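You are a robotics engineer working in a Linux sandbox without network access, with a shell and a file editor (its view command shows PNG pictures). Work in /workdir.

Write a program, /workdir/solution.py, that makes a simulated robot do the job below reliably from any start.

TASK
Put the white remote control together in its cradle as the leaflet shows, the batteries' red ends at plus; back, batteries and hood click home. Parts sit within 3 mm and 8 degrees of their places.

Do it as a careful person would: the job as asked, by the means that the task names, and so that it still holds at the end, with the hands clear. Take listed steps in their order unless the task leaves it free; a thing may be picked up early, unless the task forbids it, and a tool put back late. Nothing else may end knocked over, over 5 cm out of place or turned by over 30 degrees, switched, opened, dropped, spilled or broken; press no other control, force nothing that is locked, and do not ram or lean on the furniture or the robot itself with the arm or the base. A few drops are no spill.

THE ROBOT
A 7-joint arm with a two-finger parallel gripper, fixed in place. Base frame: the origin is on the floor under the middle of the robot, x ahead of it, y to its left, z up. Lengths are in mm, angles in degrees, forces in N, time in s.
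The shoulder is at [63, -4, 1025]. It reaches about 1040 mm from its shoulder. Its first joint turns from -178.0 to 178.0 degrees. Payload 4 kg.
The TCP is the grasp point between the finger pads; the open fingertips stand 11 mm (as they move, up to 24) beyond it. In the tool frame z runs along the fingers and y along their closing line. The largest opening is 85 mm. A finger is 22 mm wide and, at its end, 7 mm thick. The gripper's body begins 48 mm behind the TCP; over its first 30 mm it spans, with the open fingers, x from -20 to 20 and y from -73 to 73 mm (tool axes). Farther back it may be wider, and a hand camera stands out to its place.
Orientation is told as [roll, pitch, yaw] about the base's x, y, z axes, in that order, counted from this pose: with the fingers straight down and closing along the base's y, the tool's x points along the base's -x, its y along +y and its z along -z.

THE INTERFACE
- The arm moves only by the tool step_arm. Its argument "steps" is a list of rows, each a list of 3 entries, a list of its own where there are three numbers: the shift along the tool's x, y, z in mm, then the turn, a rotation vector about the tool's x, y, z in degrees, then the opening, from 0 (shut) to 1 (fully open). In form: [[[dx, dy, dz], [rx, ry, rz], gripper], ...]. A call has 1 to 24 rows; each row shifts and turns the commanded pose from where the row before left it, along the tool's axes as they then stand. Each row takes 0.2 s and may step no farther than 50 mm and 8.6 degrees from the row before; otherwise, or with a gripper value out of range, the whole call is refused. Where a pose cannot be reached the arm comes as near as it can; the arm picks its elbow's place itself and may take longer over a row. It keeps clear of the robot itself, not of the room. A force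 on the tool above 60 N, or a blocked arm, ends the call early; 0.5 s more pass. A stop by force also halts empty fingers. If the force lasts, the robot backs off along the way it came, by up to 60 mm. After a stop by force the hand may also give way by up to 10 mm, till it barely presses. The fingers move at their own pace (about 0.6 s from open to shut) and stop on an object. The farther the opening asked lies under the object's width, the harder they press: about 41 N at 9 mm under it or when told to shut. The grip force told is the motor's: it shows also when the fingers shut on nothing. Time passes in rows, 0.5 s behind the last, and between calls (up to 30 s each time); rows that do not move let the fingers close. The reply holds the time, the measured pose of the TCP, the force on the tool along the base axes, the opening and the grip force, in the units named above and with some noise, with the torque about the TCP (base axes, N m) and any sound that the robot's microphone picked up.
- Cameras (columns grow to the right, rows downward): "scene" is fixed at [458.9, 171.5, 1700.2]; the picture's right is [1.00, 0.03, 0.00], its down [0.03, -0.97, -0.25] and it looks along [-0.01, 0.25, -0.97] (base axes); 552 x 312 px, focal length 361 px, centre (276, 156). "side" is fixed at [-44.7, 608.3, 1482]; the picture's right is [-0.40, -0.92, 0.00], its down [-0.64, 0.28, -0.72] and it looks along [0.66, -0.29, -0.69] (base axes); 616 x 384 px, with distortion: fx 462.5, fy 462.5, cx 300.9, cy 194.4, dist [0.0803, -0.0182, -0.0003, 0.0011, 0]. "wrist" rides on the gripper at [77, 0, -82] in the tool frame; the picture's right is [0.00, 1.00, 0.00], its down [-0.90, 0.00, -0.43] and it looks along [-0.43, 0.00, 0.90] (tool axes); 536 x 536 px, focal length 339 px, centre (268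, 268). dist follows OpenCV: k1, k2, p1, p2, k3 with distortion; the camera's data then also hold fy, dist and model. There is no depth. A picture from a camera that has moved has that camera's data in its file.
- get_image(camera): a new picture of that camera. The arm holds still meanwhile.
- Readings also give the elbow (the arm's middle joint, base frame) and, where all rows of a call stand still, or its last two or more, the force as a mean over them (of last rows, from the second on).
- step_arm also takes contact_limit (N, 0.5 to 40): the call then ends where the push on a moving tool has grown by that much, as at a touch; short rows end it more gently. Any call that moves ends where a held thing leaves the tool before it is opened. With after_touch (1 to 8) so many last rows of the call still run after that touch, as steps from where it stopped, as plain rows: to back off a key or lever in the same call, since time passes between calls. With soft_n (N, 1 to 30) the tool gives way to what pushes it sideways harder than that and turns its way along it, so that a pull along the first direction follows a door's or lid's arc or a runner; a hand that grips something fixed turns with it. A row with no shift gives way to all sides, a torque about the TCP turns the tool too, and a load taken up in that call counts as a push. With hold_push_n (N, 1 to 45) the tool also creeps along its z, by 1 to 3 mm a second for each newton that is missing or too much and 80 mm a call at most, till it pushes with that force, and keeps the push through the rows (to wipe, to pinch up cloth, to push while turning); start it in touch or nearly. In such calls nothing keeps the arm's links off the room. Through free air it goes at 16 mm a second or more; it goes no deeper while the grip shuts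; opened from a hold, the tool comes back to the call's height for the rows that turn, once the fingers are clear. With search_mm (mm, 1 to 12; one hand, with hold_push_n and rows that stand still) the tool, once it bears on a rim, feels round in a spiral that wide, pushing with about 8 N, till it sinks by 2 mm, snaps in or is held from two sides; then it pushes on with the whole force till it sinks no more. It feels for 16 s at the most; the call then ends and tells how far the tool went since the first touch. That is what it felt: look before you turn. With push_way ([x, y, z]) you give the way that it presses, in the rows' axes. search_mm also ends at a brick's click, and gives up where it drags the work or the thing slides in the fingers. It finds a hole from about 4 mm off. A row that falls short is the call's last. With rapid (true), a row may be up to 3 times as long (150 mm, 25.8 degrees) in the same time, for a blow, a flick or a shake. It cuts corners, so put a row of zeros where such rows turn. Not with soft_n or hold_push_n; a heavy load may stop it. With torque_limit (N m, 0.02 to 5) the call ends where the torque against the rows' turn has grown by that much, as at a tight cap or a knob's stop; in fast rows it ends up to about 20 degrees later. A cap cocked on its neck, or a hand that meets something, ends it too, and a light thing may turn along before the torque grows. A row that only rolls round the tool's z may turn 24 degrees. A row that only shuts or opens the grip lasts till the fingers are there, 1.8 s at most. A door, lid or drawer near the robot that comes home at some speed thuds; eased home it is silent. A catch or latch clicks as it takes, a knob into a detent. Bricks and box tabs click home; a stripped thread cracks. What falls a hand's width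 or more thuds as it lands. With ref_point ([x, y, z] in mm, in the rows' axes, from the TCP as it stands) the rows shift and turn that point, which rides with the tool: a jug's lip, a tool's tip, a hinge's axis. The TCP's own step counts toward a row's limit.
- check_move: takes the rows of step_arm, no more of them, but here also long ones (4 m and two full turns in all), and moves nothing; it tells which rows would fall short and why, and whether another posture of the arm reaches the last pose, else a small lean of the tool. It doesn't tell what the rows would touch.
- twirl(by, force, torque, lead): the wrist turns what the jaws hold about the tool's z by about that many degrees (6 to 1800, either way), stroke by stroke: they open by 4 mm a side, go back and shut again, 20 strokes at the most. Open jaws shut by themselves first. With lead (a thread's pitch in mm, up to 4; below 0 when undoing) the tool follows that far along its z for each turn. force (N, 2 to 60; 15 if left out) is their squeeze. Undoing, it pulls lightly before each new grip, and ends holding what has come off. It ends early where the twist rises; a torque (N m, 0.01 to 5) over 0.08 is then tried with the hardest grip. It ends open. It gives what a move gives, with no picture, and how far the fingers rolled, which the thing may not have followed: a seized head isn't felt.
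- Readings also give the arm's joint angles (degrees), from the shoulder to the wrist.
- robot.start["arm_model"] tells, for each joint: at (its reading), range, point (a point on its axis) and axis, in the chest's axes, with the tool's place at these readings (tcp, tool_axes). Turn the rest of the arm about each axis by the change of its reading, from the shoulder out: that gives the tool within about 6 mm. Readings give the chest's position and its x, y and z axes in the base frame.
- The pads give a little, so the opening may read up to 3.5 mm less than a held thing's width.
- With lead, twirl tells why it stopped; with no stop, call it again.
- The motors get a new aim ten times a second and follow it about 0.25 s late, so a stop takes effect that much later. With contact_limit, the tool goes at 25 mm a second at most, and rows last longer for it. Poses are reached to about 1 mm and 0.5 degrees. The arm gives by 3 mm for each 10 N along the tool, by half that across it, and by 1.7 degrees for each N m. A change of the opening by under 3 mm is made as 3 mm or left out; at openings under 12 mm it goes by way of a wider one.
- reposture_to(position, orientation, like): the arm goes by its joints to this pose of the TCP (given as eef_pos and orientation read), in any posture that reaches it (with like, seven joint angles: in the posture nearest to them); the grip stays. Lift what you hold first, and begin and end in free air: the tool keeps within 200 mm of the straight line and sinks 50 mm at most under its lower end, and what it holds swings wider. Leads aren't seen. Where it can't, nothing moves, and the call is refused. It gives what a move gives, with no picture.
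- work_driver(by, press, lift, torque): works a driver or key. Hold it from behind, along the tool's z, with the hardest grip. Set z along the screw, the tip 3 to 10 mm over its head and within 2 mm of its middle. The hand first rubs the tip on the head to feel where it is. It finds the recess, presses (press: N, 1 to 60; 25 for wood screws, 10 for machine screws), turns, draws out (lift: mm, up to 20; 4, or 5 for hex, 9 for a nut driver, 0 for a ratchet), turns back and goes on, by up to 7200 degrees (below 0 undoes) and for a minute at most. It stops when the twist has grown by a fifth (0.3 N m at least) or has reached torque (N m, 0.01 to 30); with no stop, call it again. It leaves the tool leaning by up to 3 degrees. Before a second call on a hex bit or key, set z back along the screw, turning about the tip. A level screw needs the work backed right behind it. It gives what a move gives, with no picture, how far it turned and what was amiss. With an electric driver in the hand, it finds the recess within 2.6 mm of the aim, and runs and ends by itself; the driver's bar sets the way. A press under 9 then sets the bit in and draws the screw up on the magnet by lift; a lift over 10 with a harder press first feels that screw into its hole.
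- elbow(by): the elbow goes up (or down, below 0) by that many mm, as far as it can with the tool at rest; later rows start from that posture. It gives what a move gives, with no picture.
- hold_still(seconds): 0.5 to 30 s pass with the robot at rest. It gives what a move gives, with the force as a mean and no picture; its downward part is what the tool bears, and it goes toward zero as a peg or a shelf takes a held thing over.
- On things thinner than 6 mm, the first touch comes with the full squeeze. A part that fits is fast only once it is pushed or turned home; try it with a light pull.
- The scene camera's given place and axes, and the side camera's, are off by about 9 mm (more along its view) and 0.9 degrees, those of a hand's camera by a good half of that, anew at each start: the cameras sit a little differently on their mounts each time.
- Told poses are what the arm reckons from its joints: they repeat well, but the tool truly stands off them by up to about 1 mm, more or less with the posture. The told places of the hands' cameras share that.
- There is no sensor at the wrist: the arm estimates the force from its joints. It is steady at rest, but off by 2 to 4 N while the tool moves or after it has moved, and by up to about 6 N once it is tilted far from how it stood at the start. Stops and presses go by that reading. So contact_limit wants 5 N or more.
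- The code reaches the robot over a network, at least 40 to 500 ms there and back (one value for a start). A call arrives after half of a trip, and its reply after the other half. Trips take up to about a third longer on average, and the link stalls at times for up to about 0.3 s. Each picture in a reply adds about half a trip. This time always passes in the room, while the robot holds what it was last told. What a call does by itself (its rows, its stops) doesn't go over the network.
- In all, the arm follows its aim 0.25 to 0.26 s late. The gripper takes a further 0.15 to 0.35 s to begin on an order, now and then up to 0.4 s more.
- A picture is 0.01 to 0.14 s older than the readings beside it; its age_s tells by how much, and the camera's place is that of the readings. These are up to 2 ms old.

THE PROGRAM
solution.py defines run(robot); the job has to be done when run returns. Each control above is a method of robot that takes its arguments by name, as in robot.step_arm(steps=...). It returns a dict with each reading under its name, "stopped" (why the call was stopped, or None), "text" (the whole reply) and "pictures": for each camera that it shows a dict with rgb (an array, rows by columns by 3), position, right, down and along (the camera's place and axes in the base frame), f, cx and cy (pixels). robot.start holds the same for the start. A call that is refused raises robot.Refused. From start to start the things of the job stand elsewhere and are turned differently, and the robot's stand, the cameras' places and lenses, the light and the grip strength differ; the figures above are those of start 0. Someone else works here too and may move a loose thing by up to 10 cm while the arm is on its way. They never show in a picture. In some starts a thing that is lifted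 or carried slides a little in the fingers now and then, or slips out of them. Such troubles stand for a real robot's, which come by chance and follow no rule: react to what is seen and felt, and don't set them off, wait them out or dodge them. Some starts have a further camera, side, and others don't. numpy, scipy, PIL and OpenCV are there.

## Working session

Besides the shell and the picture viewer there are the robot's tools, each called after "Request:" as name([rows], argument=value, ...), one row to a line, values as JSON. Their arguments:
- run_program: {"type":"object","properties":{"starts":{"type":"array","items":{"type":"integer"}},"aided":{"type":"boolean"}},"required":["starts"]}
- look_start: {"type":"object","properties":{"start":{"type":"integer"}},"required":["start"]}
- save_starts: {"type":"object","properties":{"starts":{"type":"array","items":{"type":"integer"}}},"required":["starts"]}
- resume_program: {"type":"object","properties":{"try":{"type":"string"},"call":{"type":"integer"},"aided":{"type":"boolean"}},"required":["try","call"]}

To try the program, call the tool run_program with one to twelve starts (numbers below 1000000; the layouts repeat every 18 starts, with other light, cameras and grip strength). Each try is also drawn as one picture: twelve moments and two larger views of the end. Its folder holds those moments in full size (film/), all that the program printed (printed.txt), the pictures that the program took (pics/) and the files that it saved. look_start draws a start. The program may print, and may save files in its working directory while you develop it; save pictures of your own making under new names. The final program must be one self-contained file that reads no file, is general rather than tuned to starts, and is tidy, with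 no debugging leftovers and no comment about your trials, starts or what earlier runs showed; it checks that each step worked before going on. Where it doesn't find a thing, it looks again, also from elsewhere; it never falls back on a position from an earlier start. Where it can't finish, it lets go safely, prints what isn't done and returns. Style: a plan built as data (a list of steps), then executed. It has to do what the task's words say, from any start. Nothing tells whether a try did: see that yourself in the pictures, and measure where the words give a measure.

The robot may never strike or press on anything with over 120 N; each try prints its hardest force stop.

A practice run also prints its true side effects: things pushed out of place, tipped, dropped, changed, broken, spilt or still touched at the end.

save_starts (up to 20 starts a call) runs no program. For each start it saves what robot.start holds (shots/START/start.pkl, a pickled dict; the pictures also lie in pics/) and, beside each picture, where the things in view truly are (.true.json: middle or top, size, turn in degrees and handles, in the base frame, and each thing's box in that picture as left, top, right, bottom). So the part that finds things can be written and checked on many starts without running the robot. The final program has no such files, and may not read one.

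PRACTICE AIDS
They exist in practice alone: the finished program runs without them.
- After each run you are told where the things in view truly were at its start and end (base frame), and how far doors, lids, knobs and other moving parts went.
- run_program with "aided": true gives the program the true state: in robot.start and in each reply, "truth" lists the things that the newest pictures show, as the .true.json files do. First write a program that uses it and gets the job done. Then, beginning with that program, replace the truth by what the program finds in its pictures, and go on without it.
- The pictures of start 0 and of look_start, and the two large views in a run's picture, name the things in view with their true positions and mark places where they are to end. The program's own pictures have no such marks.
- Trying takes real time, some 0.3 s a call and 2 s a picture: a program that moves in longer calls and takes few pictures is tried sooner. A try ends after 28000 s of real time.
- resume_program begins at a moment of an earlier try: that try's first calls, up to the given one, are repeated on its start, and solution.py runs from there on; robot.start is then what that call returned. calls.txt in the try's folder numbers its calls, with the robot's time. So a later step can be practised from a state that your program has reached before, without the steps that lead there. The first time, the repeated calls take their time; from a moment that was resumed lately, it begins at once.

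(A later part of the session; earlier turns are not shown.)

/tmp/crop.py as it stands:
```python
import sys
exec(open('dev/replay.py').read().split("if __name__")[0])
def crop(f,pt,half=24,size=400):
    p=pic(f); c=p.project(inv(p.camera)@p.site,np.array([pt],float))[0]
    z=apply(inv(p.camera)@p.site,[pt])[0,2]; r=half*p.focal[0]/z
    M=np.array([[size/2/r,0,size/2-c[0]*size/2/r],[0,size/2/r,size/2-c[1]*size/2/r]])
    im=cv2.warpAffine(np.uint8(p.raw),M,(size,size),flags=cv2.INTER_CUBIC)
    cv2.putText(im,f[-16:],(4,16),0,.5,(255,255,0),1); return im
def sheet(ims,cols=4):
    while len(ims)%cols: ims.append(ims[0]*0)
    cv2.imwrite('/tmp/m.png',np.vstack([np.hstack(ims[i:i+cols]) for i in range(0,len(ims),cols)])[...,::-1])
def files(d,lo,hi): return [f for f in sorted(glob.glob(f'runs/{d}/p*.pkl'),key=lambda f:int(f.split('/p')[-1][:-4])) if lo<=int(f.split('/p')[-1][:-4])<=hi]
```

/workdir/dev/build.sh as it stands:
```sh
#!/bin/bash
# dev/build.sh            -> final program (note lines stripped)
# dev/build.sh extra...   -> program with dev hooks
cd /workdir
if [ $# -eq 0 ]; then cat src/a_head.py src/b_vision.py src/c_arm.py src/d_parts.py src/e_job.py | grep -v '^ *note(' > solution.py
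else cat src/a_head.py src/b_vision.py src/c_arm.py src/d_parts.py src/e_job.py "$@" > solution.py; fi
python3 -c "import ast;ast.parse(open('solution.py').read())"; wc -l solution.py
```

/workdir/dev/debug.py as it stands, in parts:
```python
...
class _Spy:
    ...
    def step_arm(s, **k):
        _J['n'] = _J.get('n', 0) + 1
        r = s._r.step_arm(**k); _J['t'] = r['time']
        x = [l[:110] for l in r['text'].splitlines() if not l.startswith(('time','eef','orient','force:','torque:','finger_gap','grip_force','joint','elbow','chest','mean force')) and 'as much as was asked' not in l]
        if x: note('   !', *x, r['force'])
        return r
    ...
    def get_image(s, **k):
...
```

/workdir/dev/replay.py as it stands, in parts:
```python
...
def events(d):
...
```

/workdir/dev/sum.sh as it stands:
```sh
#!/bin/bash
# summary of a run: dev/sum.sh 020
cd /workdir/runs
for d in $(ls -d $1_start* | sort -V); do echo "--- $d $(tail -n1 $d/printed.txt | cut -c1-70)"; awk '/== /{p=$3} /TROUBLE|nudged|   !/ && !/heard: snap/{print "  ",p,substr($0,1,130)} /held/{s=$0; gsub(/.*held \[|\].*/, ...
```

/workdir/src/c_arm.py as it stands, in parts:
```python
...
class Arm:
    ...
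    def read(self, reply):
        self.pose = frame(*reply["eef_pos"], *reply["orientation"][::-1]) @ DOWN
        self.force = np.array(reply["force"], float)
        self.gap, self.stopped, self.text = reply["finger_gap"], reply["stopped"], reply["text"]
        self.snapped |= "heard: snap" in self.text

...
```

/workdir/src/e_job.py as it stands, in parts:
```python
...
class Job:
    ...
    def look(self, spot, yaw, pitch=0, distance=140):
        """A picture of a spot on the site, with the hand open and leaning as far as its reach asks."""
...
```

Request:
run_program(starts=[2017,2024,3031,2027,2028,2029,2030,2031,2032,2033,2034,2035], aided=false)

```text
start 2017: the program ran to its end; ended at 566 s after 571 calls; force stops 0; side effects: none; picture: runs/052_start2017/film.png
truly, at the start (base frame, mm): round blue rocker middle [226.0, 495.0, 785.0], turned -45.0 degrees; black key mat middle [286.0, 435.0, 785.0], turned -45.0 degrees; green circuit board middle [322.0, 555.0, 789.0], turned -45.0 degrees; red window middle [552.0, 325.0, 788.0], turned -45.0 degrees; back shell middle [467.0, 262.0, 787.0], turned -45.0 degrees; yellow battery middle [580.0, 262.0, 785.0], turned -45.0 degrees; yellow battery middle [615.0, 297.0, 785.0], turned -45.0 degrees; white battery hood middle [354.0, 368.0, 784.0], turned -45.0 degrees
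truly, at the end (base frame, mm): round blue rocker middle [445.0, 424.0, 787.0], turned -46.0 degrees; black key mat middle [482.0, 388.0, 787.0], turned -45.0 degrees; green circuit board middle [466.0, 404.0, 794.0], turned -45.0 degrees; red window middle [507.0, 362.0, 794.0], turned -45.0 degrees; back shell middle [449.0, 421.0, 798.0], turned -45.0 degrees; yellow battery middle [413.0, 466.0, 798.0], turned -46.0 degrees; yellow battery middle [403.0, 456.0, 798.0], turned -45.0 degrees; white battery hood middle [406.0, 463.0, 801.0], turned -45.0 degrees; front shell middle [449.0, 421.0, 791.0], turned -45.0 degrees; thick cradle board middle [417.0, 389.0, 766.0], turned -45.0 degrees; remote leaflet middle [587.0, 566.0, 873.0], turned -44.0 degrees; blue bottle cap middle [726.0, 710.0, 898.0], turned -135.0 degrees; frosted bottle middle [726.0, 710.0, 821.0], turned -135.0 degrees
truly, parts that move: wipe pack lid turns from 0 (shut) to 150 (open) degrees: -0 at the start, -0 to -0 on the way, -0 at the end
The remote control is put together.

start 2024: the program ran to its end; ended at 546 s after 533 calls; force stops 0; side effects: none; picture: runs/052_start2024/film.png
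truly, at the start (base frame, mm): round blue rocker middle [297.0, 495.0, 785.0], turned -45.0 degrees; black key mat middle [357.0, 435.0, 785.0], turned -45.0 degrees; green circuit board middle [392.0, 555.0, 789.0], turned -45.0 degrees; red window middle [622.0, 325.0, 788.0], turned -45.0 degrees; back shell middle [537.0, 262.0, 787.0], turned -45.0 degrees; yellow battery middle [651.0, 262.0, 785.0], turned -45.0 degrees; yellow battery middle [686.0, 297.0, 785.0], turned -45.0 degrees; white battery hood middle [424.0, 368.0, 784.0], turned -45.0 degrees
truly, at the end (base frame, mm): round blue rocker middle [516.0, 425.0, 787.0], turned -45.0 degrees; black key mat middle [553.0, 388.0, 787.0], turned -44.0 degrees; green circuit board middle [538.0, 403.0, 794.0], turned -45.0 degrees; red window middle [578.0, 363.0, 794.0], turned -45.0 degrees; back shell middle [520.0, 421.0, 798.0], turned -45.0 degrees; yellow battery middle [484.0, 466.0, 798.0], turned -44.0 degrees; yellow battery middle [474.0, 456.0, 798.0], turned -45.0 degrees; white battery hood middle [477.0, 463.0, 801.0], turned -45.0 degrees; front shell middle [520.0, 421.0, 791.0], turned -45.0 degrees; thick cradle board middle [488.0, 389.0, 766.0], turned -45.0 degrees; remote leaflet middle [675.0, 557.0, 873.0], turned -45.0 degrees; blue bottle cap middle [797.0, 710.0, 898.0], turned -135.0 degrees; frosted bottle middle [797.0, 710.0, 821.0], turned -135.0 degrees
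truly, parts that move: wipe pack lid turns from 0 (shut) to 150 (open) degrees: -0 at the start, -0 to -0 on the way, -0 at the end
The remote control is put together.

start 3031: the program ran to its end; ended at 736 s after 645 calls; force stops 0; side effects: none; picture: runs/052_start3031/film.png
truly, at the start (base frame, mm): round blue rocker middle [262.0, 460.0, 785.0], turned -45.0 degrees; black key mat middle [322.0, 400.0, 785.0], turned -45.0 degrees; green circuit board middle [357.0, 520.0, 789.0], turned -45.0 degrees; red window middle [587.0, 290.0, 788.0], turned -45.0 degrees; back shell middle [502.0, 226.0, 787.0], turned -45.0 degrees; yellow battery middle [615.0, 226.0, 785.0], turned -45.0 degrees; yellow battery middle [650.0, 262.0, 785.0], turned -45.0 degrees; white battery hood middle [389.0, 332.0, 784.0], turned -45.0 degrees; thick cradle board middle [452.0, 354.0, 766.0], turned -45.0 degrees
truly, at the end (base frame, mm): round blue rocker middle [480.0, 389.0, 787.0], turned -49.0 degrees; black key mat middle [517.0, 352.0, 787.0], turned -45.0 degrees; green circuit board middle [502.0, 368.0, 794.0], turned -46.0 degrees; red window middle [542.0, 327.0, 794.0], turned -45.0 degrees; back shell middle [484.0, 386.0, 798.0], turned -45.0 degrees; yellow battery middle [438.0, 421.0, 798.0], turned -45.0 degrees; yellow battery middle [448.0, 431.0, 798.0], turned -45.0 degrees; white battery hood middle [441.0, 428.0, 801.0], turned -45.0 degrees; front shell middle [484.0, 386.0, 791.0], turned -45.0 degrees; thick cradle board middle [453.0, 354.0, 766.0], turned -45.0 degrees; remote leaflet middle [651.0, 521.0, 873.0], turned -46.0 degrees; blue bottle cap middle [761.0, 675.0, 898.0], turned -135.0 degrees
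truly, parts that move: wipe pack lid turns from 0 (shut) to 150 (open) degrees: -0 at the start, -0 to -0 on the way, -0 at the end
key mat: the part slipped out of the fingers; looking again
key mat: the part slipped out of the fingers; looking again
The remote control is put together.

start 2027: the program ran to its end; ended at 565 s after 559 calls; force stops 0; side effects: none; picture: runs/052_start2027/film.png
truly, at the start (base frame, mm): round blue rocker middle [191.0, 601.0, 785.0], turned -45.0 degrees; black key mat middle [251.0, 541.0, 785.0], turned -45.0 degrees; green circuit board middle [286.0, 661.0, 789.0], turned -45.0 degrees; red window middle [516.0, 431.0, 788.0], turned -45.0 degrees; back shell middle [431.0, 368.0, 787.0], turned -45.0 degrees; yellow battery middle [544.0, 368.0, 785.0], turned -45.0 degrees; yellow battery middle [580.0, 403.0, 785.0], turned -45.0 degrees; white battery hood middle [318.0, 474.0, 784.0], turned -45.0 degrees
truly, at the end (base frame, mm): round blue rocker middle [410.0, 530.0, 787.0], turned -54.0 degrees; black key mat middle [447.0, 494.0, 787.0], turned -45.0 degrees; green circuit board middle [432.0, 508.0, 794.0], turned -45.0 degrees; red window middle [472.0, 468.0, 794.0], turned -45.0 degrees; back shell middle [414.0, 527.0, 798.0], turned -45.0 degrees; yellow battery middle [378.0, 572.0, 798.0], turned -45.0 degrees; yellow battery middle [368.0, 562.0, 799.0], turned -46.0 degrees; white battery hood middle [371.0, 569.0, 801.0], turned -45.0 degrees; front shell middle [414.0, 527.0, 791.0], turned -45.0 degrees; thick cradle board middle [382.0, 495.0, 766.0], turned -45.0 degrees; remote leaflet middle [545.0, 693.0, 873.0], turned -45.0 degrees; blue bottle cap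 middle [691.0, 816.0, 898.0], turned -135.0 degrees; frosted bottle middle [691.0, 816.0, 821.0], turned -135.0 degrees; steel cup middle [760.0, 716.0, 766.0], turned -164.0 degrees
truly, parts that move: wipe pack lid turns from 0 (shut) to 150 (open) degrees: -0 at the start, -0 to -0 on the way, -0 at the end
The remote control is put together.

start 2028: the program ran to its end; ended at 540 s after 539 calls; force stops 0; side effects: none; picture: runs/052_start2028/film.png
truly, at the start (base frame, mm): round blue rocker middle [262.0, 460.0, 785.0], turned -45.0 degrees; black key mat middle [322.0, 400.0, 785.0], turned -45.0 degrees; green circuit board middle [357.0, 520.0, 789.0], turned -45.0 degrees; red window middle [587.0, 290.0, 788.0], turned -45.0 degrees; back shell middle [502.0, 226.0, 787.0], turned -45.0 degrees; yellow battery middle [615.0, 226.0, 785.0], turned -45.0 degrees; yellow battery middle [650.0, 262.0, 785.0], turned -45.0 degrees; white battery hood middle [389.0, 332.0, 784.0], turned -45.0 degrees; front shell middle [484.0, 385.0, 791.0], turned -45.0 degrees; thick cradle board middle [452.0, 354.0, 766.0], turned -45.0 degrees
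truly, at the end (base frame, mm): round blue rocker middle [480.0, 389.0, 787.0], turned -57.0 degrees; black key mat middle [516.0, 352.0, 787.0], turned -44.0 degrees; green circuit board middle [501.0, 367.0, 794.0], turned -45.0 degrees; red window middle [543.0, 327.0, 794.0], turned -45.0 degrees; back shell middle [484.0, 385.0, 798.0], turned -45.0 degrees; yellow battery middle [438.0, 421.0, 798.0], turned -45.0 degrees; yellow battery middle [448.0, 431.0, 798.0], turned -45.0 degrees; white battery hood middle [441.0, 428.0, 801.0], turned -45.0 degrees; front shell middle [484.0, 385.0, 791.0], turned -45.0 degrees; thick cradle board middle [453.0, 354.0, 766.0], turned -45.0 degrees; remote leaflet middle [650.0, 514.0, 873.0], turned -47.0 degrees; blue bottle cap middle [761.0, 675.0, 898.0], turned -135.0 degrees; frosted bottle middle [761.0, 675.0, 821.0], turned -135.0 degrees
truly, parts that move: wipe pack lid turns from 0 (shut) to 150 (open) degrees: -0 at the start, -0 to -0 on the way, -0 at the end
The remote control is put together.

start 2029: the program ran to its end; ended at 563 s after 555 calls; force stops 0; side effects: none; picture: runs/052_start2029/film.png
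truly, at the start (base frame, mm): round blue rocker middle [191.0, 672.0, 785.0], turned -45.0 degrees; black key mat middle [251.0, 612.0, 785.0], turned -45.0 degrees; green circuit board middle [286.0, 732.0, 789.0], turned -45.0 degrees; red window middle [516.0, 502.0, 788.0], turned -45.0 degrees; back shell middle [431.0, 438.0, 787.0], turned -45.0 degrees; yellow battery middle [544.0, 438.0, 785.0], turned -45.0 degrees; yellow battery middle [580.0, 474.0, 785.0], turned -45.0 degrees; white battery hood middle [318.0, 544.0, 784.0], turned -45.0 degrees
truly, at the end (base frame, mm): round blue rocker middle [410.0, 600.0, 787.0], turned -43.0 degrees; black key mat middle [447.0, 563.0, 787.0], turned -45.0 degrees; green circuit board middle [432.0, 579.0, 794.0], turned -45.0 degrees; back shell middle [413.0, 597.0, 798.0], turned -45.0 degrees; yellow battery middle [368.0, 633.0, 798.0], turned -45.0 degrees; yellow battery middle [378.0, 643.0, 798.0], turned -45.0 degrees; white battery hood middle [371.0, 640.0, 801.0], turned -45.0 degrees; front shell middle [413.0, 597.0, 791.0], turned -45.0 degrees; thick cradle board middle [382.0, 566.0, 766.0], turned -45.0 degrees; remote leaflet middle [575.0, 750.0, 873.0], turned -49.0 degrees; blue bottle cap middle [691.0, 887.0, 898.0], turned -135.0 degrees; frosted bottle middle [691.0, 887.0, 821.0], turned -135.0 degrees
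truly, parts that move: wipe pack lid turns from 0 (shut) to 150 (open) degrees: -0 at the start, -0 to -0 on the way, -0 at the end
The remote control is put together.

start 2030: the program ran to its end; ended at 778 s after 573 calls; force stops 0; side effects: none; picture: runs/052_start2030/film.png
truly, at the start (base frame, mm): round blue rocker middle [297.0, 566.0, 785.0], turned -45.0 degrees; black key mat middle [357.0, 506.0, 785.0], turned -45.0 degrees; green circuit board middle [392.0, 626.0, 789.0], turned -45.0 degrees; red window middle [622.0, 396.0, 788.0], turned -45.0 degrees; back shell middle [537.0, 332.0, 787.0], turned -45.0 degrees; yellow battery middle [650.0, 332.0, 785.0], turned -45.0 degrees; yellow battery middle [686.0, 368.0, 785.0], turned -45.0 degrees; white battery hood middle [424.0, 438.0, 784.0], turned -45.0 degrees; thick cradle board middle [488.0, 460.0, 766.0], turned -45.0 degrees; front shell middle [520.0, 492.0, 791.0], turned -45.0 degrees
truly, at the end (base frame, mm): round blue rocker middle [516.0, 495.0, 787.0], turned -45.0 degrees; black key mat middle [552.0, 458.0, 787.0], turned -45.0 degrees; green circuit board middle [537.0, 473.0, 794.0], turned -45.0 degrees; red window middle [577.0, 433.0, 794.0], turned -46.0 degrees; back shell middle [519.0, 491.0, 798.0], turned -45.0 degrees; yellow battery middle [484.0, 537.0, 798.0], turned -46.0 degrees; yellow battery middle [474.0, 527.0, 798.0], turned -45.0 degrees; white battery hood middle [477.0, 534.0, 801.0], turned -45.0 degrees; front shell middle [519.0, 491.0, 791.0], turned -45.0 degrees; thick cradle board middle [488.0, 460.0, 766.0], turned -45.0 degrees; remote leaflet middle [687.0, 639.0, 873.0], turned -44.0 degrees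; blue bottle cap middle [797.0, 781.0, 898.0], turned -135.0 degrees; frosted bottle middle [797.0, 781.0, 821.0], turned -135.0 degrees
truly, parts that move: wipe pack lid turns from 0 (shut) to 150 (open) degrees: -0 at the start, -0 to -0 on the way, -0 at the end
The remote control is put together.

start 2031: the program ran to its end; ended at 549 s after 526 calls; force stops 0; side effects: none; picture: runs/052_start2031/film.png
truly, at the start (base frame, mm): round blue rocker middle [156.0, 566.0, 785.0], turned -45.0 degrees; black key mat middle [216.0, 506.0, 785.0], turned -45.0 degrees; green circuit board middle [251.0, 626.0, 789.0], turned -45.0 degrees; red window middle [481.0, 396.0, 788.0], turned -45.0 degrees; back shell middle [396.0, 332.0, 787.0], turned -45.0 degrees; yellow battery middle [509.0, 332.0, 785.0], turned -45.0 degrees; yellow battery middle [544.0, 368.0, 785.0], turned -45.0 degrees; white battery hood middle [283.0, 438.0, 784.0], turned -45.0 degrees; front shell middle [378.0, 491.0, 791.0], turned -45.0 degrees; thick cradle board middle [346.0, 460.0, 766.0], turned -45.0 degrees
truly, at the end (base frame, mm): round blue rocker middle [375.0, 496.0, 787.0], turned -45.0 degrees; black key mat middle [412.0, 459.0, 787.0], turned -44.0 degrees; green circuit board middle [396.0, 474.0, 794.0], turned -45.0 degrees; red window middle [437.0, 434.0, 794.0], turned -45.0 degrees; back shell middle [378.0, 492.0, 798.0], turned -45.0 degrees; yellow battery middle [342.0, 537.0, 798.0], turned -46.0 degrees; yellow battery middle [333.0, 528.0, 798.0], turned -46.0 degrees; white battery hood middle [336.0, 535.0, 801.0], turned -45.0 degrees; front shell middle [378.0, 492.0, 791.0], turned -45.0 degrees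; thick cradle board middle [346.0, 460.0, 766.0], turned -45.0 degrees; remote leaflet middle [519.0, 646.0, 873.0], turned -46.0 degrees; blue bottle cap middle [655.0, 781.0, 898.0], turned -135.0 degrees; frosted bottle middle [655.0, 781.0, 821.0], turned -135.0 degrees
The remote control is put together.

start 2032: the program ran to its end; ended at 608 s after 521 calls; force stops 0; side effects: none; picture: runs/052_start2032/film.png
truly, at the start (base frame, mm): round blue rocker middle [262.0, 601.0, 785.0], turned -45.0 degrees; black key mat middle [322.0, 541.0, 785.0], turned -45.0 degrees; green circuit board middle [357.0, 661.0, 789.0], turned -45.0 degrees; red window middle [587.0, 431.0, 788.0], turned -45.0 degrees; back shell middle [502.0, 368.0, 787.0], turned -45.0 degrees; yellow battery middle [615.0, 368.0, 785.0], turned -45.0 degrees; yellow battery middle [650.0, 403.0, 785.0], turned -45.0 degrees; white battery hood middle [389.0, 474.0, 784.0], turned -45.0 degrees; thick cradle board middle [452.0, 495.0, 766.0], turned -45.0 degrees; front shell middle [484.0, 527.0, 791.0], turned -45.0 degrees
truly, at the end (base frame, mm): round blue rocker middle [480.0, 530.0, 787.0], turned -24.0 degrees; black key mat middle [517.0, 494.0, 787.0], turned -45.0 degrees; green circuit board middle [501.0, 509.0, 794.0], turned -44.0 degrees; red window middle [542.0, 468.0, 794.0], turned -45.0 degrees; back shell middle [484.0, 527.0, 798.0], turned -45.0 degrees; yellow battery middle [438.0, 563.0, 798.0], turned -45.0 degrees; yellow battery middle [448.0, 572.0, 798.0], turned -45.0 degrees; white battery hood middle [441.0, 569.0, 801.0], turned -45.0 degrees; front shell middle [484.0, 527.0, 791.0], turned -45.0 degrees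; thick cradle board middle [452.0, 495.0, 766.0], turned -45.0 degrees; remote leaflet middle [624.0, 693.0, 873.0], turned -47.0 degrees; blue bottle cap middle [761.0, 817.0, 898.0], turned -135.0 degrees; frosted bottle middle [761.0, 817.0, 821.0], turned -135.0 degrees
truly, parts that move: wipe pack lid turns from 0 (shut) to 150 (open) degrees: -0 at the start, -0 to -0 on the way, -0 at the end
The remote control is put together.

start 2033: the program ran to its end; ended at 716 s after 529 calls; force stops 0; side effects: none; picture: runs/052_start2033/film.png
truly, at the start (base frame, mm): round blue rocker middle [120.0, 530.0, 785.0], turned -45.0 degrees; black key mat middle [180.0, 470.0, 785.0], turned -45.0 degrees; green circuit board middle [216.0, 590.0, 789.0], turned -45.0 degrees; red window middle [445.0, 361.0, 788.0], turned -45.0 degrees; back shell middle [361.0, 297.0, 787.0], turned -45.0 degrees; yellow battery middle [474.0, 297.0, 785.0], turned -45.0 degrees; yellow battery middle [509.0, 332.0, 785.0], turned -45.0 degrees; white battery hood middle [247.0, 403.0, 784.0], turned -45.0 degrees; front shell middle [343.0, 456.0, 791.0], turned -45.0 degrees; thick cradle board middle [311.0, 424.0, 766.0], turned -45.0 degrees; remote leaflet middle [496.0, 611.0, 873.0], turned -48.0 degrees
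truly, at the end (base frame, mm): round blue rocker middle [339.0, 459.0, 787.0], turned -42.0 degrees; black key mat middle [376.0, 423.0, 787.0], turned -45.0 degrees; green circuit board middle [361.0, 438.0, 794.0], turned -45.0 degrees; red window middle [401.0, 398.0, 794.0], turned -45.0 degrees; back shell middle [342.0, 456.0, 798.0], turned -45.0 degrees; yellow battery middle [307.0, 501.0, 798.0], turned -45.0 degrees; yellow battery middle [297.0, 492.0, 798.0], turned -45.0 degrees; white battery hood middle [300.0, 499.0, 801.0], turned -45.0 degrees; front shell middle [342.0, 456.0, 791.0], turned -45.0 degrees; thick cradle board middle [311.0, 424.0, 766.0], turned -45.0 degrees; remote leaflet middle [496.0, 611.0, 873.0], turned -48.0 degrees
truly, parts that move: wipe pack lid turns from 0 (shut) to 150 (open) degrees: -0 at the start, -0 to -0 on the way, -0 at the end
The remote control is put together.

start 2034: the program ran to its end; ended at 583 s after 574 calls; force stops 0; side effects: none; picture: runs/052_start2034/film.png
truly, at the start (base frame, mm): round blue rocker middle [332.0, 530.0, 785.0], turned -45.0 degrees; black key mat middle [392.0, 470.0, 785.0], turned -45.0 degrees; green circuit board middle [428.0, 591.0, 789.0], turned -45.0 degrees; red window middle [658.0, 361.0, 788.0], turned -45.0 degrees; back shell middle [573.0, 297.0, 787.0], turned -45.0 degrees; yellow battery middle [686.0, 297.0, 785.0], turned -45.0 degrees; yellow battery middle [721.0, 332.0, 785.0], turned -45.0 degrees; white battery hood middle [460.0, 403.0, 784.0], turned -45.0 degrees; thick cradle board middle [523.0, 424.0, 766.0], turned -45.0 degrees; front shell middle [555.0, 456.0, 791.0], turned -45.0 degrees
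truly, at the end (base frame, mm): round blue rocker middle [551.0, 460.0, 787.0], turned -45.0 degrees; black key mat middle [587.0, 423.0, 787.0], turned -45.0 degrees; green circuit board middle [572.0, 438.0, 794.0], turned -45.0 degrees; back shell middle [554.0, 456.0, 798.0], turned -45.0 degrees; yellow battery middle [519.0, 502.0, 798.0], turned -46.0 degrees; yellow battery middle [509.0, 492.0, 798.0], turned -46.0 degrees; white battery hood middle [512.0, 499.0, 801.0], turned -45.0 degrees; front shell middle [554.0, 456.0, 791.0], turned -45.0 degrees; thick cradle board middle [523.0, 424.0, 766.0], turned -45.0 degrees; remote leaflet middle [701.0, 623.0, 873.0], turned -43.0 degrees; blue bottle cap middle [832.0, 746.0, 898.0], turned -135.0 degrees; frosted bottle middle [832.0, 746.0, 821.0], turned -135.0 degrees
truly, parts that move: wipe pack lid turns from 0 (shut) to 150 (open) degrees: -0 at the start, -0 to -0 on the way, -0 at the end
The remote control is put together.

start 2035: the program ran to its end; ended at 569 s after 546 calls; force stops 0; side effects: none; picture: runs/052_start2035/film.png
truly, at the start (base frame, mm): round blue rocker middle [226.0, 495.0, 785.0], turned -45.0 degrees; black key mat middle [286.0, 435.0, 785.0], turned -45.0 degrees; green circuit board middle [322.0, 555.0, 789.0], turned -45.0 degrees; red window middle [551.0, 325.0, 788.0], turned -45.0 degrees; back shell middle [467.0, 262.0, 787.0], turned -45.0 degrees; yellow battery middle [580.0, 262.0, 785.0], turned -45.0 degrees; yellow battery middle [615.0, 297.0, 785.0], turned -45.0 degrees; white battery hood middle [353.0, 368.0, 784.0], turned -45.0 degrees
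truly, at the end (base frame, mm): round blue rocker middle [446.0, 424.0, 787.0], turned -30.0 degrees; black key mat middle [483.0, 387.0, 787.0], turned -45.0 degrees; green circuit board middle [468.0, 403.0, 794.0], turned -45.0 degrees; red window middle [508.0, 362.0, 794.0], turned -45.0 degrees; back shell middle [449.0, 421.0, 798.0], turned -45.0 degrees; yellow battery middle [414.0, 466.0, 798.0], turned -45.0 degrees; yellow battery middle [404.0, 456.0, 798.0], turned -45.0 degrees; white battery hood middle [407.0, 463.0, 801.0], turned -45.0 degrees; front shell middle [449.0, 421.0, 791.0], turned -45.0 degrees; thick cradle board middle [417.0, 389.0, 766.0], turned -45.0 degrees; remote leaflet middle [587.0, 566.0, 873.0], turned -44.0 degrees; blue bottle cap middle [726.0, 711.0, 898.0], turned -135.0 degrees; frosted bottle middle [726.0, 711.0, 821.0], turned -135.0 degrees; steel cup middle [815.0, 626.0, 766.0], turned -122.0 degrees
truly, parts that move: wipe pack lid turns from 0 (shut) to 150 (open) degrees: -0 at the start, -0 to -0 on the way, -0 at the end
circuit board: the part slipped out of the fingers; looking again
The remote control is put together.
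```

```bash
cd /workdir && dev/sum.sh 052 | cut -c1-150; grep reposture runs/052_*/log.txt; for s in 2029 2034; do sed -n '/== window/,/== battery/p' runs/052_start$s/log.txt | grep -E "seen|down|snap" | cut -c1-110; done; cat > /tmp/a.py <<'E'
exec(open('/tmp/crop.py').read())
ims=[]
for d in ('052_start2029','052_start2034','052_start2033'):
    ev=[e for e in events(d)]
    w=[e for e in ev if e[0]==3][-1]; b=[e for e in ev if e[0]==4][-1]
    ims+=[crop(f,(82,0,24),26,380) for f in w[2]]+[crop(f,(82,0,24),26,380) for f in b[2]]
sheet(ims)
E
python /tmp/a.py
```

```text
--- 052_start2017 The remote control is put together.
    [1|0]    ! reposture [459.6, 0.4, 1071.0] [0.1, 0.1, -89.8] [0.6, 12.2, 1.0, 87.9, -0.3, 79.7, 90.7] None
--- 052_start2024 The remote control is put together.
    [1|0]    ! reposture [459.6, -13.5, 1144.4] [0.1, 0.0, -92.2] [-2.2, 11.7, -0.1, 75.1, 0.1, 93.1, 89.9] None
--- 052_start2027 The remote control is put together.
--- 052_start2028 The remote control is put together.
--- 052_start2029 The remote control is put together.
--- 052_start2030 The remote control is put together.
   key [196|269] nudged [-0.4  0.4  2.3] [47.09 -0.5  41.49  0.08 -0.2   0.  ]
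--- 052_start2031 The remote control is put together.
   circuit [192|201] held [-0.14 -0.02 -0.79 -0.06 -2.05 -0.  ] q0.95 q0.94 q0.46
   back [290|304] held [-0.13  0.05 -2.13 -0.06 -0.64  0.03] q0.98 q0.87 q0.73
--- 052_start2032 The remote control is put together.
--- 052_start2033 The remote control is put together.
--- 052_start2034 The remote control is put together.
--- 052_start2035 The remote control is put together.
   circuit [173|178]    ! stopped in row 2: the held thing left the tool; the commanded pose is now the measured one [-0.5, 0.9, -2.2]
   circuit [173|178] TROUBLE the part slipped out of the fingers
   back [310|322] held [-0.06 -0.01 -1.34  0.04 -0.6  -0.05] q0.99 q0.76 q0.77
--- 052_start3031 The remote control is put together.
   key [127|141]    ! stopped in row 9: the held thing left the tool; the commanded pose is now the measured one [0.0, 1.2, 1.1]
   key [127|141] TROUBLE the part slipped out of the fingers
   key [191|216]    ! stopped in row 9: the held thing left the tool; the commanded pose is now the measured one [-0.4, 1.7, -0.5]
   key [191|216] TROUBLE the part slipped out of the fingers
runs/052_start2017/log.txt:[1|0]    ! reposture [459.6, 0.4, 1071.0] [0.1, 0.1, -89.8] [0.6, 12.2, 1.0, 87.9, -0.3, 79.7, 90.7] None
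runs/052_start2024/log.txt:[1|0]    ! reposture [459.6, -13.5, 1144.4] [0.1, 0.0, -92.2] [-2.2, 11.7, -0.1, 75.1, 0.1, 93.1, 89.9] None
[225|226] seen [140.65   4.53  19.65 -90.15   0.29  -1.73] q1.00 s0.96 
[253|256] down True [-0.23  0.09  1.64 -0.14 -0.1   0.  ]
[263|266] seen [ 83.06   0.    25.66 -90.15   1.09  -2.11] q0.85 s0.99 
[279|280] seen [ 125.07 -100.35   20.43   -0.02    0.3     0.06] q1.00 s0.82 
[304|308] down True [ 0.46  0.27  1.42 -0.11  0.17  0.08]
[319|320]    ! heard: snap [-3.6, -3.7, 32.8]
[321|322] snap True [ 0.6   0.39 -0.12 -0.11  0.47  0.28]
[331|333] seen [ 0.38  0.31 31.42 -0.    0.14  0.09] q1.00 s0.83 
[250|249] seen [140.25   5.24  19.73 -90.36  -1.32  -0.69] q1.00 s1.00 
[276|276] down True [-0.23  0.6   1.43  0.14 -0.02 -0.1 ]
[286|287] seen [ 81.99   0.31  25.68 -89.26   0.77  -1.47] q0.89 s0.98 
[302|303] seen [126.05 -99.88  20.58   0.11   0.28  -0.01] q1.00 s0.80 
[332|336] down True [ 0.53  0.56  1.03 -0.1  -0.01 -0.11]
[343|345]    ! heard: snap [-2.2, -3.2, 25.6]
[345|347] snap True [ 0.96 -0.11 -0.07 -0.   -0.01  0.09]
[355|358] seen [ 0.23 -0.23 31.46  0.02  0.11 -0.1 ] q1.00 s0.82 
```

View /tmp/m.png

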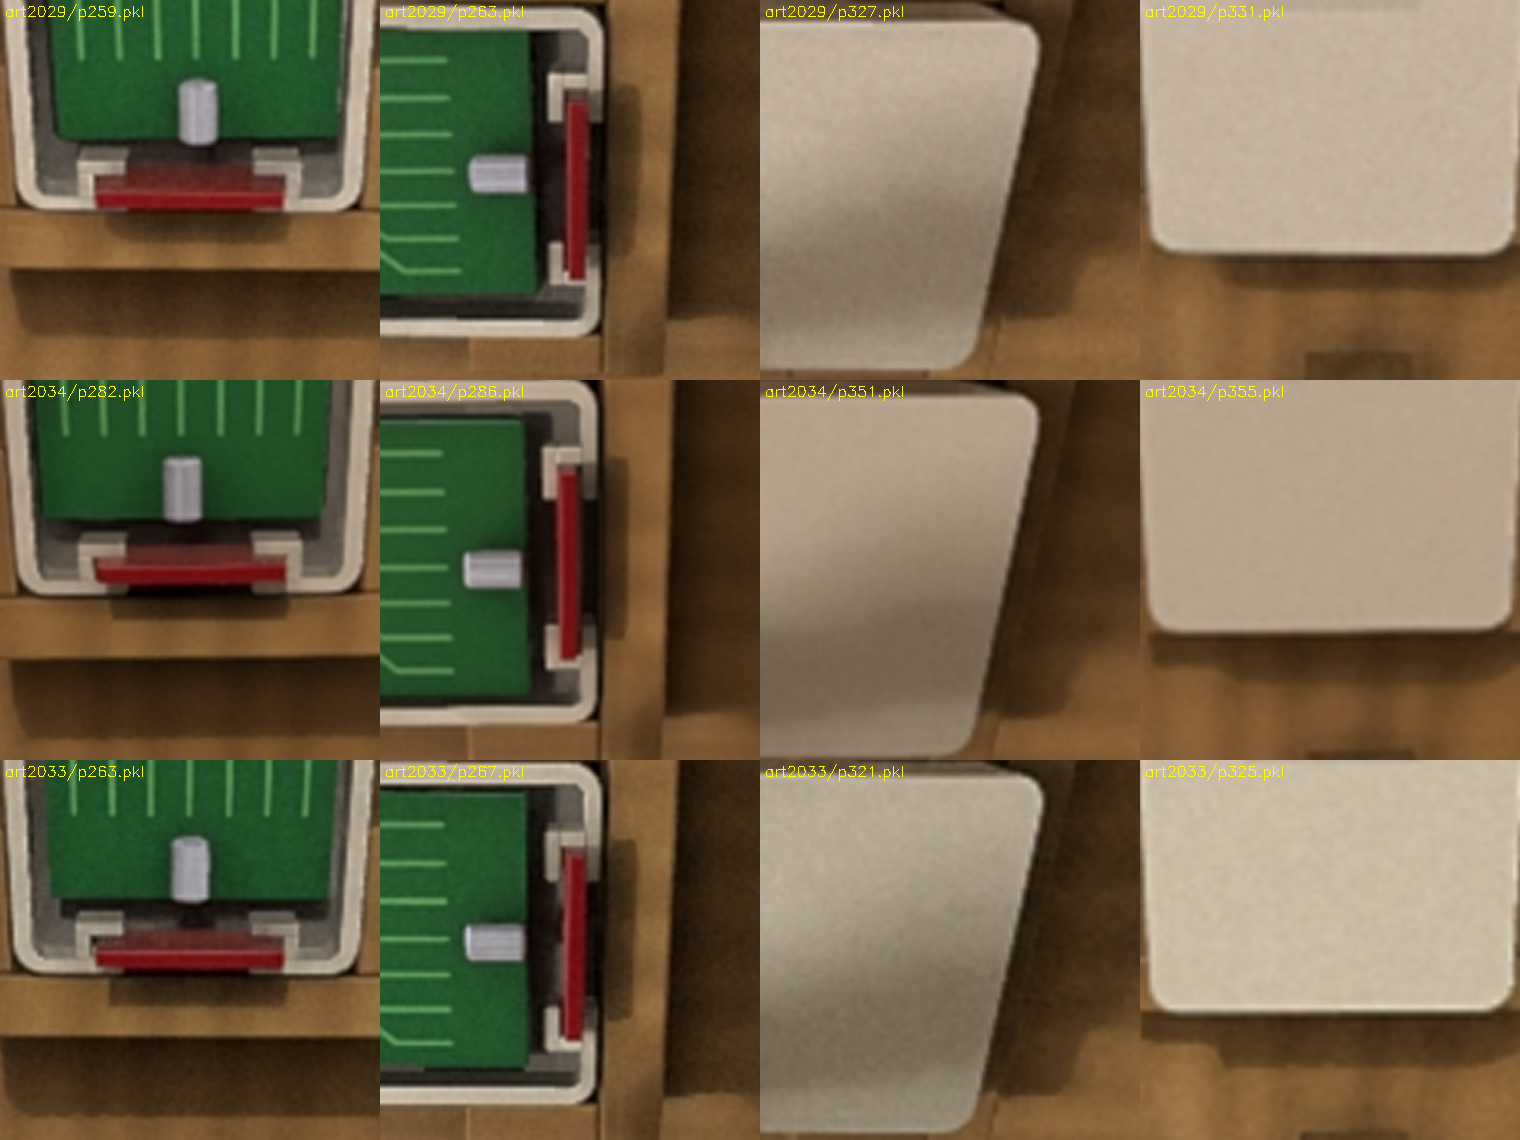

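View /workdir/runs/052_start2034/film.png

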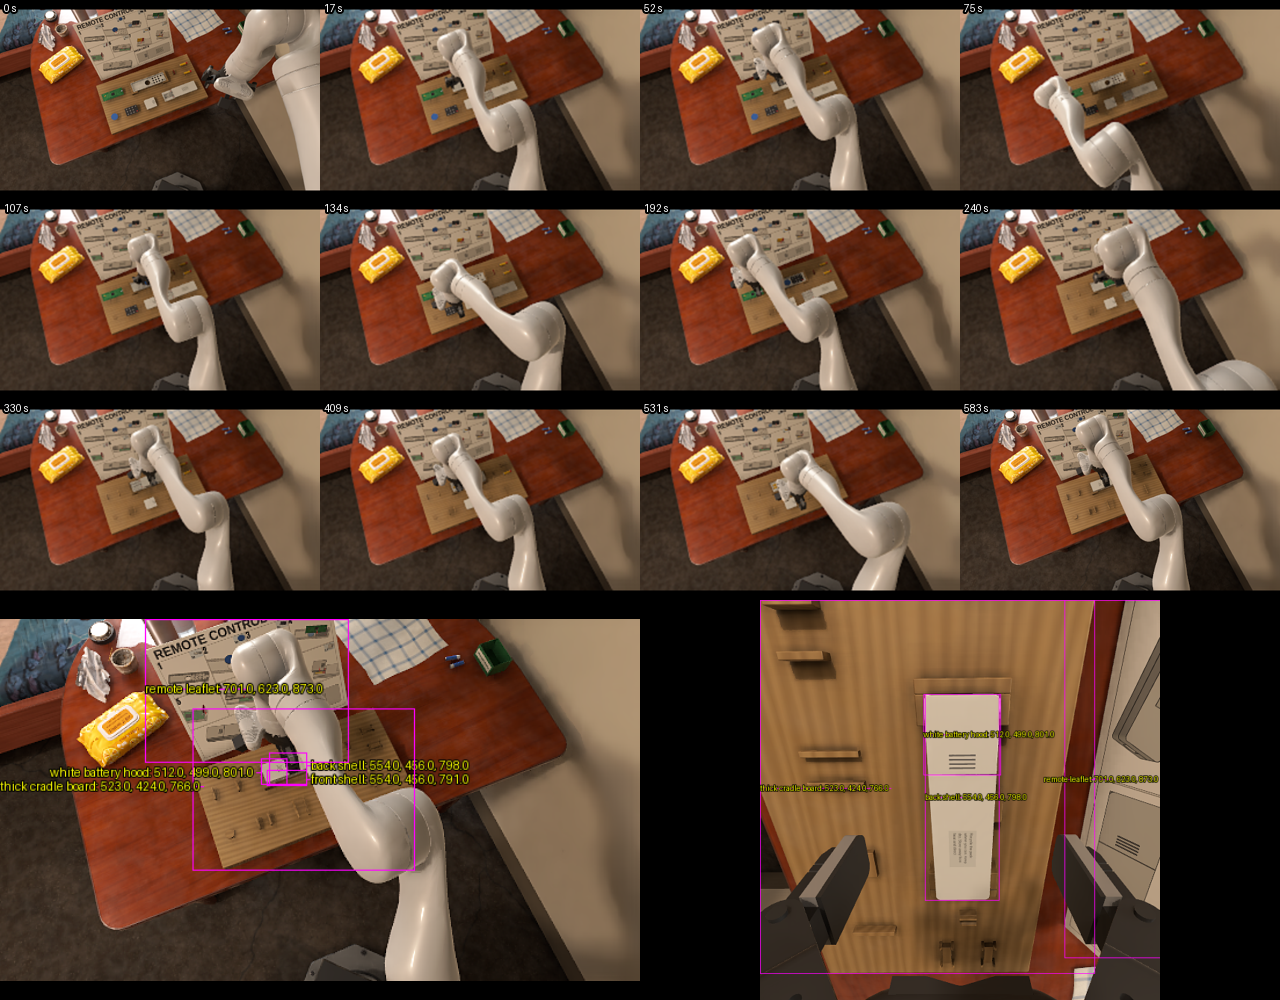

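```bash
cd /workdir && cp solution.py /tmp/sol_052.py && cat > solution.py <<'E'
def run(robot):
    robot.step_arm(steps=[[[-30,0,-10],[0,0,0],1]]*7)
    for k in range(2):
        for cam in ("wrist","scene"):
            r=robot.get_image(camera=cam)
            print(cam,[t for t in r["truth"] if "window" in t["name"] or "front" in t["name"]])
        robot.step_arm(steps=[[[0,-30,-5],[0,0,0],1]]*6)
E
tail -n1 runs/052_start2034/calls.txt runs/052_start2029/calls.txt
```

```text
==> runs/052_start2034/calls.txt <==
574 583.4 s step_arm

==> runs/052_start2029/calls.txt <==
555 563.0 s step_arm
```

Request:
resume_program(try="052_start2034", call=574, aided=true)

```text
start 2034: the program ran to its end; ended at 591 s after 7 calls; force stops 0; side effects: none; picture: runs/053_start2034/film.png
truly, at the start (base frame, mm): round blue rocker middle [332.0, 530.0, 785.0], turned -45.0 degrees; black key mat middle [392.0, 470.0, 785.0], turned -45.0 degrees; green circuit board middle [428.0, 591.0, 789.0], turned -45.0 degrees; red window middle [658.0, 361.0, 788.0], turned -45.0 degrees; back shell middle [573.0, 297.0, 787.0], turned -45.0 degrees; yellow battery middle [686.0, 297.0, 785.0], turned -45.0 degrees; yellow battery middle [721.0, 332.0, 785.0], turned -45.0 degrees; white battery hood middle [460.0, 403.0, 784.0], turned -45.0 degrees; thick cradle board middle [523.0, 424.0, 766.0], turned -45.0 degrees; front shell middle [555.0, 456.0, 791.0], turned -45.0 degrees
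truly, at the end (base frame, mm): round blue rocker middle [551.0, 460.0, 787.0], turned -45.0 degrees; black key mat middle [587.0, 423.0, 787.0], turned -45.0 degrees; green circuit board middle [572.0, 438.0, 794.0], turned -45.0 degrees; back shell middle [554.0, 456.0, 798.0], turned -45.0 degrees; yellow battery middle [519.0, 502.0, 798.0], turned -46.0 degrees; yellow battery middle [509.0, 492.0, 798.0], turned -46.0 degrees; white battery hood middle [512.0, 499.0, 801.0], turned -45.0 degrees; thick cradle board middle [523.0, 424.0, 766.0], turned -45.0 degrees
truly, parts that move: wipe pack lid turns from 0 (shut) to 150 (open) degrees: -0 at the start, -0 to -0 on the way, -0 at the end
wrist [{'name': 'front shell', 'centre': [554.0, 456.0, 791.0], 'size': [172.0, 48.0, 10.0], 'yaw': -45.0, 'tilt': 0, 'foot_top_z': [786.0, 796.0]}]
scene [{'name': 'front shell', 'centre': [554.0, 456.0, 791.0], 'size': [172.0, 48.0, 10.0], 'yaw': -45.0, 'tilt': 0, 'foot_top_z': [786.0, 796.0]}]
wrist [{'name': 'front shell', 'centre': [554.0, 456.0, 791.0], 'size': [172.0, 48.0, 10.0], 'yaw': -45.0, 'tilt': 0, 'foot_top_z': [786.0, 796.0]}]
scene [{'name': 'front shell', 'centre': [554.0, 456.0, 791.0], 'size': [172.0, 48.0, 10.0], 'yaw': -45.0, 'tilt': 0, 'foot_top_z': [786.0, 796.0]}]
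```

Request:
resume_program(try="052_start2029", call=555, aided=true)

```text
start 2029: the program ran to its end; ended at 569 s after 7 calls; force stops 0; side effects: none; picture: runs/054_start2029/film.png
truly, at the start (base frame, mm): round blue rocker middle [191.0, 672.0, 785.0], turned -45.0 degrees; black key mat middle [251.0, 612.0, 785.0], turned -45.0 degrees; green circuit board middle [286.0, 732.0, 789.0], turned -45.0 degrees; red window middle [516.0, 502.0, 788.0], turned -45.0 degrees; back shell middle [431.0, 438.0, 787.0], turned -45.0 degrees; yellow battery middle [544.0, 438.0, 785.0], turned -45.0 degrees; yellow battery middle [580.0, 474.0, 785.0], turned -45.0 degrees; white battery hood middle [318.0, 544.0, 784.0], turned -45.0 degrees
truly, at the end (base frame, mm): round blue rocker middle [410.0, 600.0, 787.0], turned -43.0 degrees; black key mat middle [447.0, 563.0, 787.0], turned -45.0 degrees; green circuit board middle [432.0, 579.0, 794.0], turned -45.0 degrees; back shell middle [413.0, 597.0, 798.0], turned -45.0 degrees; yellow battery middle [368.0, 633.0, 798.0], turned -45.0 degrees; yellow battery middle [378.0, 643.0, 798.0], turned -45.0 degrees; white battery hood middle [371.0, 640.0, 801.0], turned -45.0 degrees
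truly, parts that move: wipe pack lid turns from 0 (shut) to 150 (open) degrees: -0 at the start, -0 to -0 on the way, -0 at the end
wrist [{'name': 'front shell', 'centre': [413.0, 597.0, 791.0], 'size': [172.0, 48.0, 10.0], 'yaw': -45.0, 'tilt': 0, 'foot_top_z': [786.0, 796.0]}]
scene [{'name': 'front shell', 'centre': [413.0, 597.0, 791.0], 'size': [172.0, 48.0, 10.0], 'yaw': -45.0, 'tilt': 0, 'foot_top_z': [786.0, 796.0]}]
wrist [{'name': 'front shell', 'centre': [413.0, 597.0, 791.0], 'size': [172.0, 48.0, 10.0], 'yaw': -45.0, 'tilt': 0, 'foot_top_z': [786.0, 796.0]}]
scene [{'name': 'front shell', 'centre': [413.0, 597.0, 791.0], 'size': [172.0, 48.0, 10.0], 'yaw': -45.0, 'tilt': 0, 'foot_top_z': [786.0, 796.0]}]
```

```bash
cd /workdir && cat > /tmp/snip.py <<'E'
for pitch in (0, -20, 20):
    job.look((86, 0, 24), -180, pitch, 150)
    r = robot.get_image(camera="wrist")
    print(pitch, [(t["centre"], t["yaw"], t["tilt"]) for t in r["truth"] if "window" in t["name"]])
E
ls runs/052_start2034 | grep '^p[0-9]' | tail -1; ls runs/052_start2029 | grep '^p[0-9]' | tail -1; python3 dev/resume.py 052_start2034 $(ls runs/052_start2034 | grep '^p[0-9]' | tail -1 | tr -dc 0-9) /tmp/snip.py 85
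```

```text
p572.pkl
p553.pkl
1311 solution.py
```

Request:
resume_program(try="052_start2034", call=574, aided=true)

```text
start 2034: the program ran to its end; ended at 596 s after 15 calls; force stops 0; side effects: none; picture: runs/055_start2034/film.png
truly, at the start (base frame, mm): round blue rocker middle [332.0, 530.0, 785.0], turned -45.0 degrees; black key mat middle [392.0, 470.0, 785.0], turned -45.0 degrees; green circuit board middle [428.0, 591.0, 789.0], turned -45.0 degrees; red window middle [658.0, 361.0, 788.0], turned -45.0 degrees; back shell middle [573.0, 297.0, 787.0], turned -45.0 degrees; yellow battery middle [686.0, 297.0, 785.0], turned -45.0 degrees; yellow battery middle [721.0, 332.0, 785.0], turned -45.0 degrees; white battery hood middle [460.0, 403.0, 784.0], turned -45.0 degrees; thick cradle board middle [523.0, 424.0, 766.0], turned -45.0 degrees; front shell middle [555.0, 456.0, 791.0], turned -45.0 degrees
truly, at the end (base frame, mm): back shell middle [554.0, 456.0, 798.0], turned -45.0 degrees; white battery hood middle [512.0, 499.0, 801.0], turned -45.0 degrees; front shell middle [554.0, 456.0, 791.0], turned -45.0 degrees; thick cradle board middle [523.0, 424.0, 766.0], turned -45.0 degrees; remote leaflet middle [701.0, 623.0, 873.0], turned -43.0 degrees; frosted bottle middle [832.0, 746.0, 821.0], turned -135.0 degrees; blue bottle cap middle [832.0, 746.0, 898.0], turned -135.0 degrees
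0 []
-20 [([613.0, 398.0, 794.0], -45.0, 0)]
20 []
```

```bash
cd /workdir && python3 dev/resume.py 052_start2029 $(ls runs/052_start2029 | grep '^p[0-9]' | tail -1 | tr -dc 0-9) /tmp/snip.py 85
```

```text
1311 solution.py
```

Request:
resume_program(try="052_start2029", call=555, aided=true)

```text
start 2029: the program ran to its end; ended at 576 s after 15 calls; force stops 0; side effects: none; picture: runs/056_start2029/film.png
truly, at the start (base frame, mm): round blue rocker middle [191.0, 672.0, 785.0], turned -45.0 degrees; black key mat middle [251.0, 612.0, 785.0], turned -45.0 degrees; green circuit board middle [286.0, 732.0, 789.0], turned -45.0 degrees; red window middle [516.0, 502.0, 788.0], turned -45.0 degrees; back shell middle [431.0, 438.0, 787.0], turned -45.0 degrees; yellow battery middle [544.0, 438.0, 785.0], turned -45.0 degrees; yellow battery middle [580.0, 474.0, 785.0], turned -45.0 degrees; white battery hood middle [318.0, 544.0, 784.0], turned -45.0 degrees
truly, at the end (base frame, mm): back shell middle [413.0, 597.0, 798.0], turned -45.0 degrees; white battery hood middle [371.0, 640.0, 801.0], turned -45.0 degrees; front shell middle [413.0, 597.0, 791.0], turned -45.0 degrees; thick cradle board middle [382.0, 566.0, 766.0], turned -45.0 degrees; remote leaflet middle [575.0, 750.0, 873.0], turned -49.0 degrees; frosted bottle middle [691.0, 887.0, 821.0], turned -135.0 degrees; blue bottle cap middle [691.0, 887.0, 898.0], turned -135.0 degrees
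0 []
-20 [([472.0, 539.0, 794.0], -45.0, 0)]
20 []
```

```bash
cd /workdir && cat dev/build.sh && dev/build.sh && wc solution.py && awk 'length>120' solution.py | wc -l && grep -n 'note(' solution.py | head; python -m pyflakes solution.py 2>&1 | head; python -c "import ast;ast.parse(open('solution.py').read())"; diff <(grep -v 'note(' /tmp/sol_052.py) solution.py | head -80
```

```text
#!/bin/bash
# dev/build.sh            -> final program (note lines stripped)
# dev/build.sh extra...   -> program with dev hooks
cd /workdir
if [ $# -eq 0 ]; then cat src/a_head.py src/b_vision.py src/c_arm.py src/d_parts.py src/e_job.py | grep -v '^ *note(' > solution.py
else cat src/a_head.py src/b_vision.py src/c_arm.py src/d_parts.py src/e_job.py "$@" > solution.py; fi
python3 -c "import ast;ast.parse(open('solution.py').read())"; wc -l solution.py
1235 solution.py
 1235  7828 62415 solution.py
0
python3.13: No module named pyflakes
1236,1275d1235
< 
< # ---- development hooks
< import pickle as _pk, time as _tm
< np.set_printoptions(suppress=True, linewidth=200, precision=2)
< _LOG = open('log.txt', 'w')
< _J = {}
<     print(f"[{_J.get('n',0)}|{_J.get('t',0):.0f}]", *[f'{x:.2f}' if isinstance(x, float) else x for x in a], file=_LOG, flush=True)
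< _init, _run = Job.__init__, run
< def _init2(self, robot):
<     _init(self, robot); _J['job'] = self
< Job.__init__ = _init2
< class _Spy:
<     def __init__(s, r): s._r = r; s.start = r.start; s.Refused = r.Refused
<     def step_arm(s, **k):
<         _J['n'] = _J.get('n', 0) + 1
<         r = s._r.step_arm(**k); _J['t'] = r['time']
<         x = [l[:110] for l in r['text'].splitlines() if not l.startswith(('time','eef','orient','force:','torque:','finger_gap','grip_force','joint','elbow','chest','mean force')) and 'as much as was asked' not in l]
<         return r
<     def check_move(s, **k):
<         _J['n'] = _J.get('n', 0) + 1
<         r = s._r.check_move(**k)
<         return r
<     def reposture_to(s, **k):
<         _J['n'] = _J.get('n', 0) + 1
<         try: r = s._r.reposture_to(**k)
<         return r
<     def get_image(s, **k):
<         _J['n'] = _J.get('n', 0) + 1
<         r = s._r.get_image(**k); j = _J['job']
<         _pk.dump(dict(pictures=r['pictures'], truth=r.get('truth'), gap=j.arm.gap, tool=j.arm.pose, site=j.site, corr=j.correction, mount=j.mount, grasp=j.grasp, step=len(j.done)), open(f"p{_J['n']:03d}.pkl", 'wb'))
<         if r.get('truth') and j.site is not None:
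<             for t in r['truth']:
<                 c = apply(inv(j.site), t['centre']); key = (t['name'], c[1] > 0 and 'yellow' in t['name'])
<                 if abs(c[0]) < 330 and -260 < c[1] < 110 and (key not in _J or norm(_J[key][:3] - c) > 1.5 or abs(_J[key][3] - t['tilt']) > 1.5):
<                     _J[key] = np.r_[c, t['tilt']]
<         return r
< def run(robot):
<     t0 = _tm.process_time()
<     if '_STATE' not in globals(): _pk.dump({k: v for k, v in robot.start.items() if k != 'truth'}, open('start.pkl', 'wb'))
<     try: _run(_Spy(robot))
```

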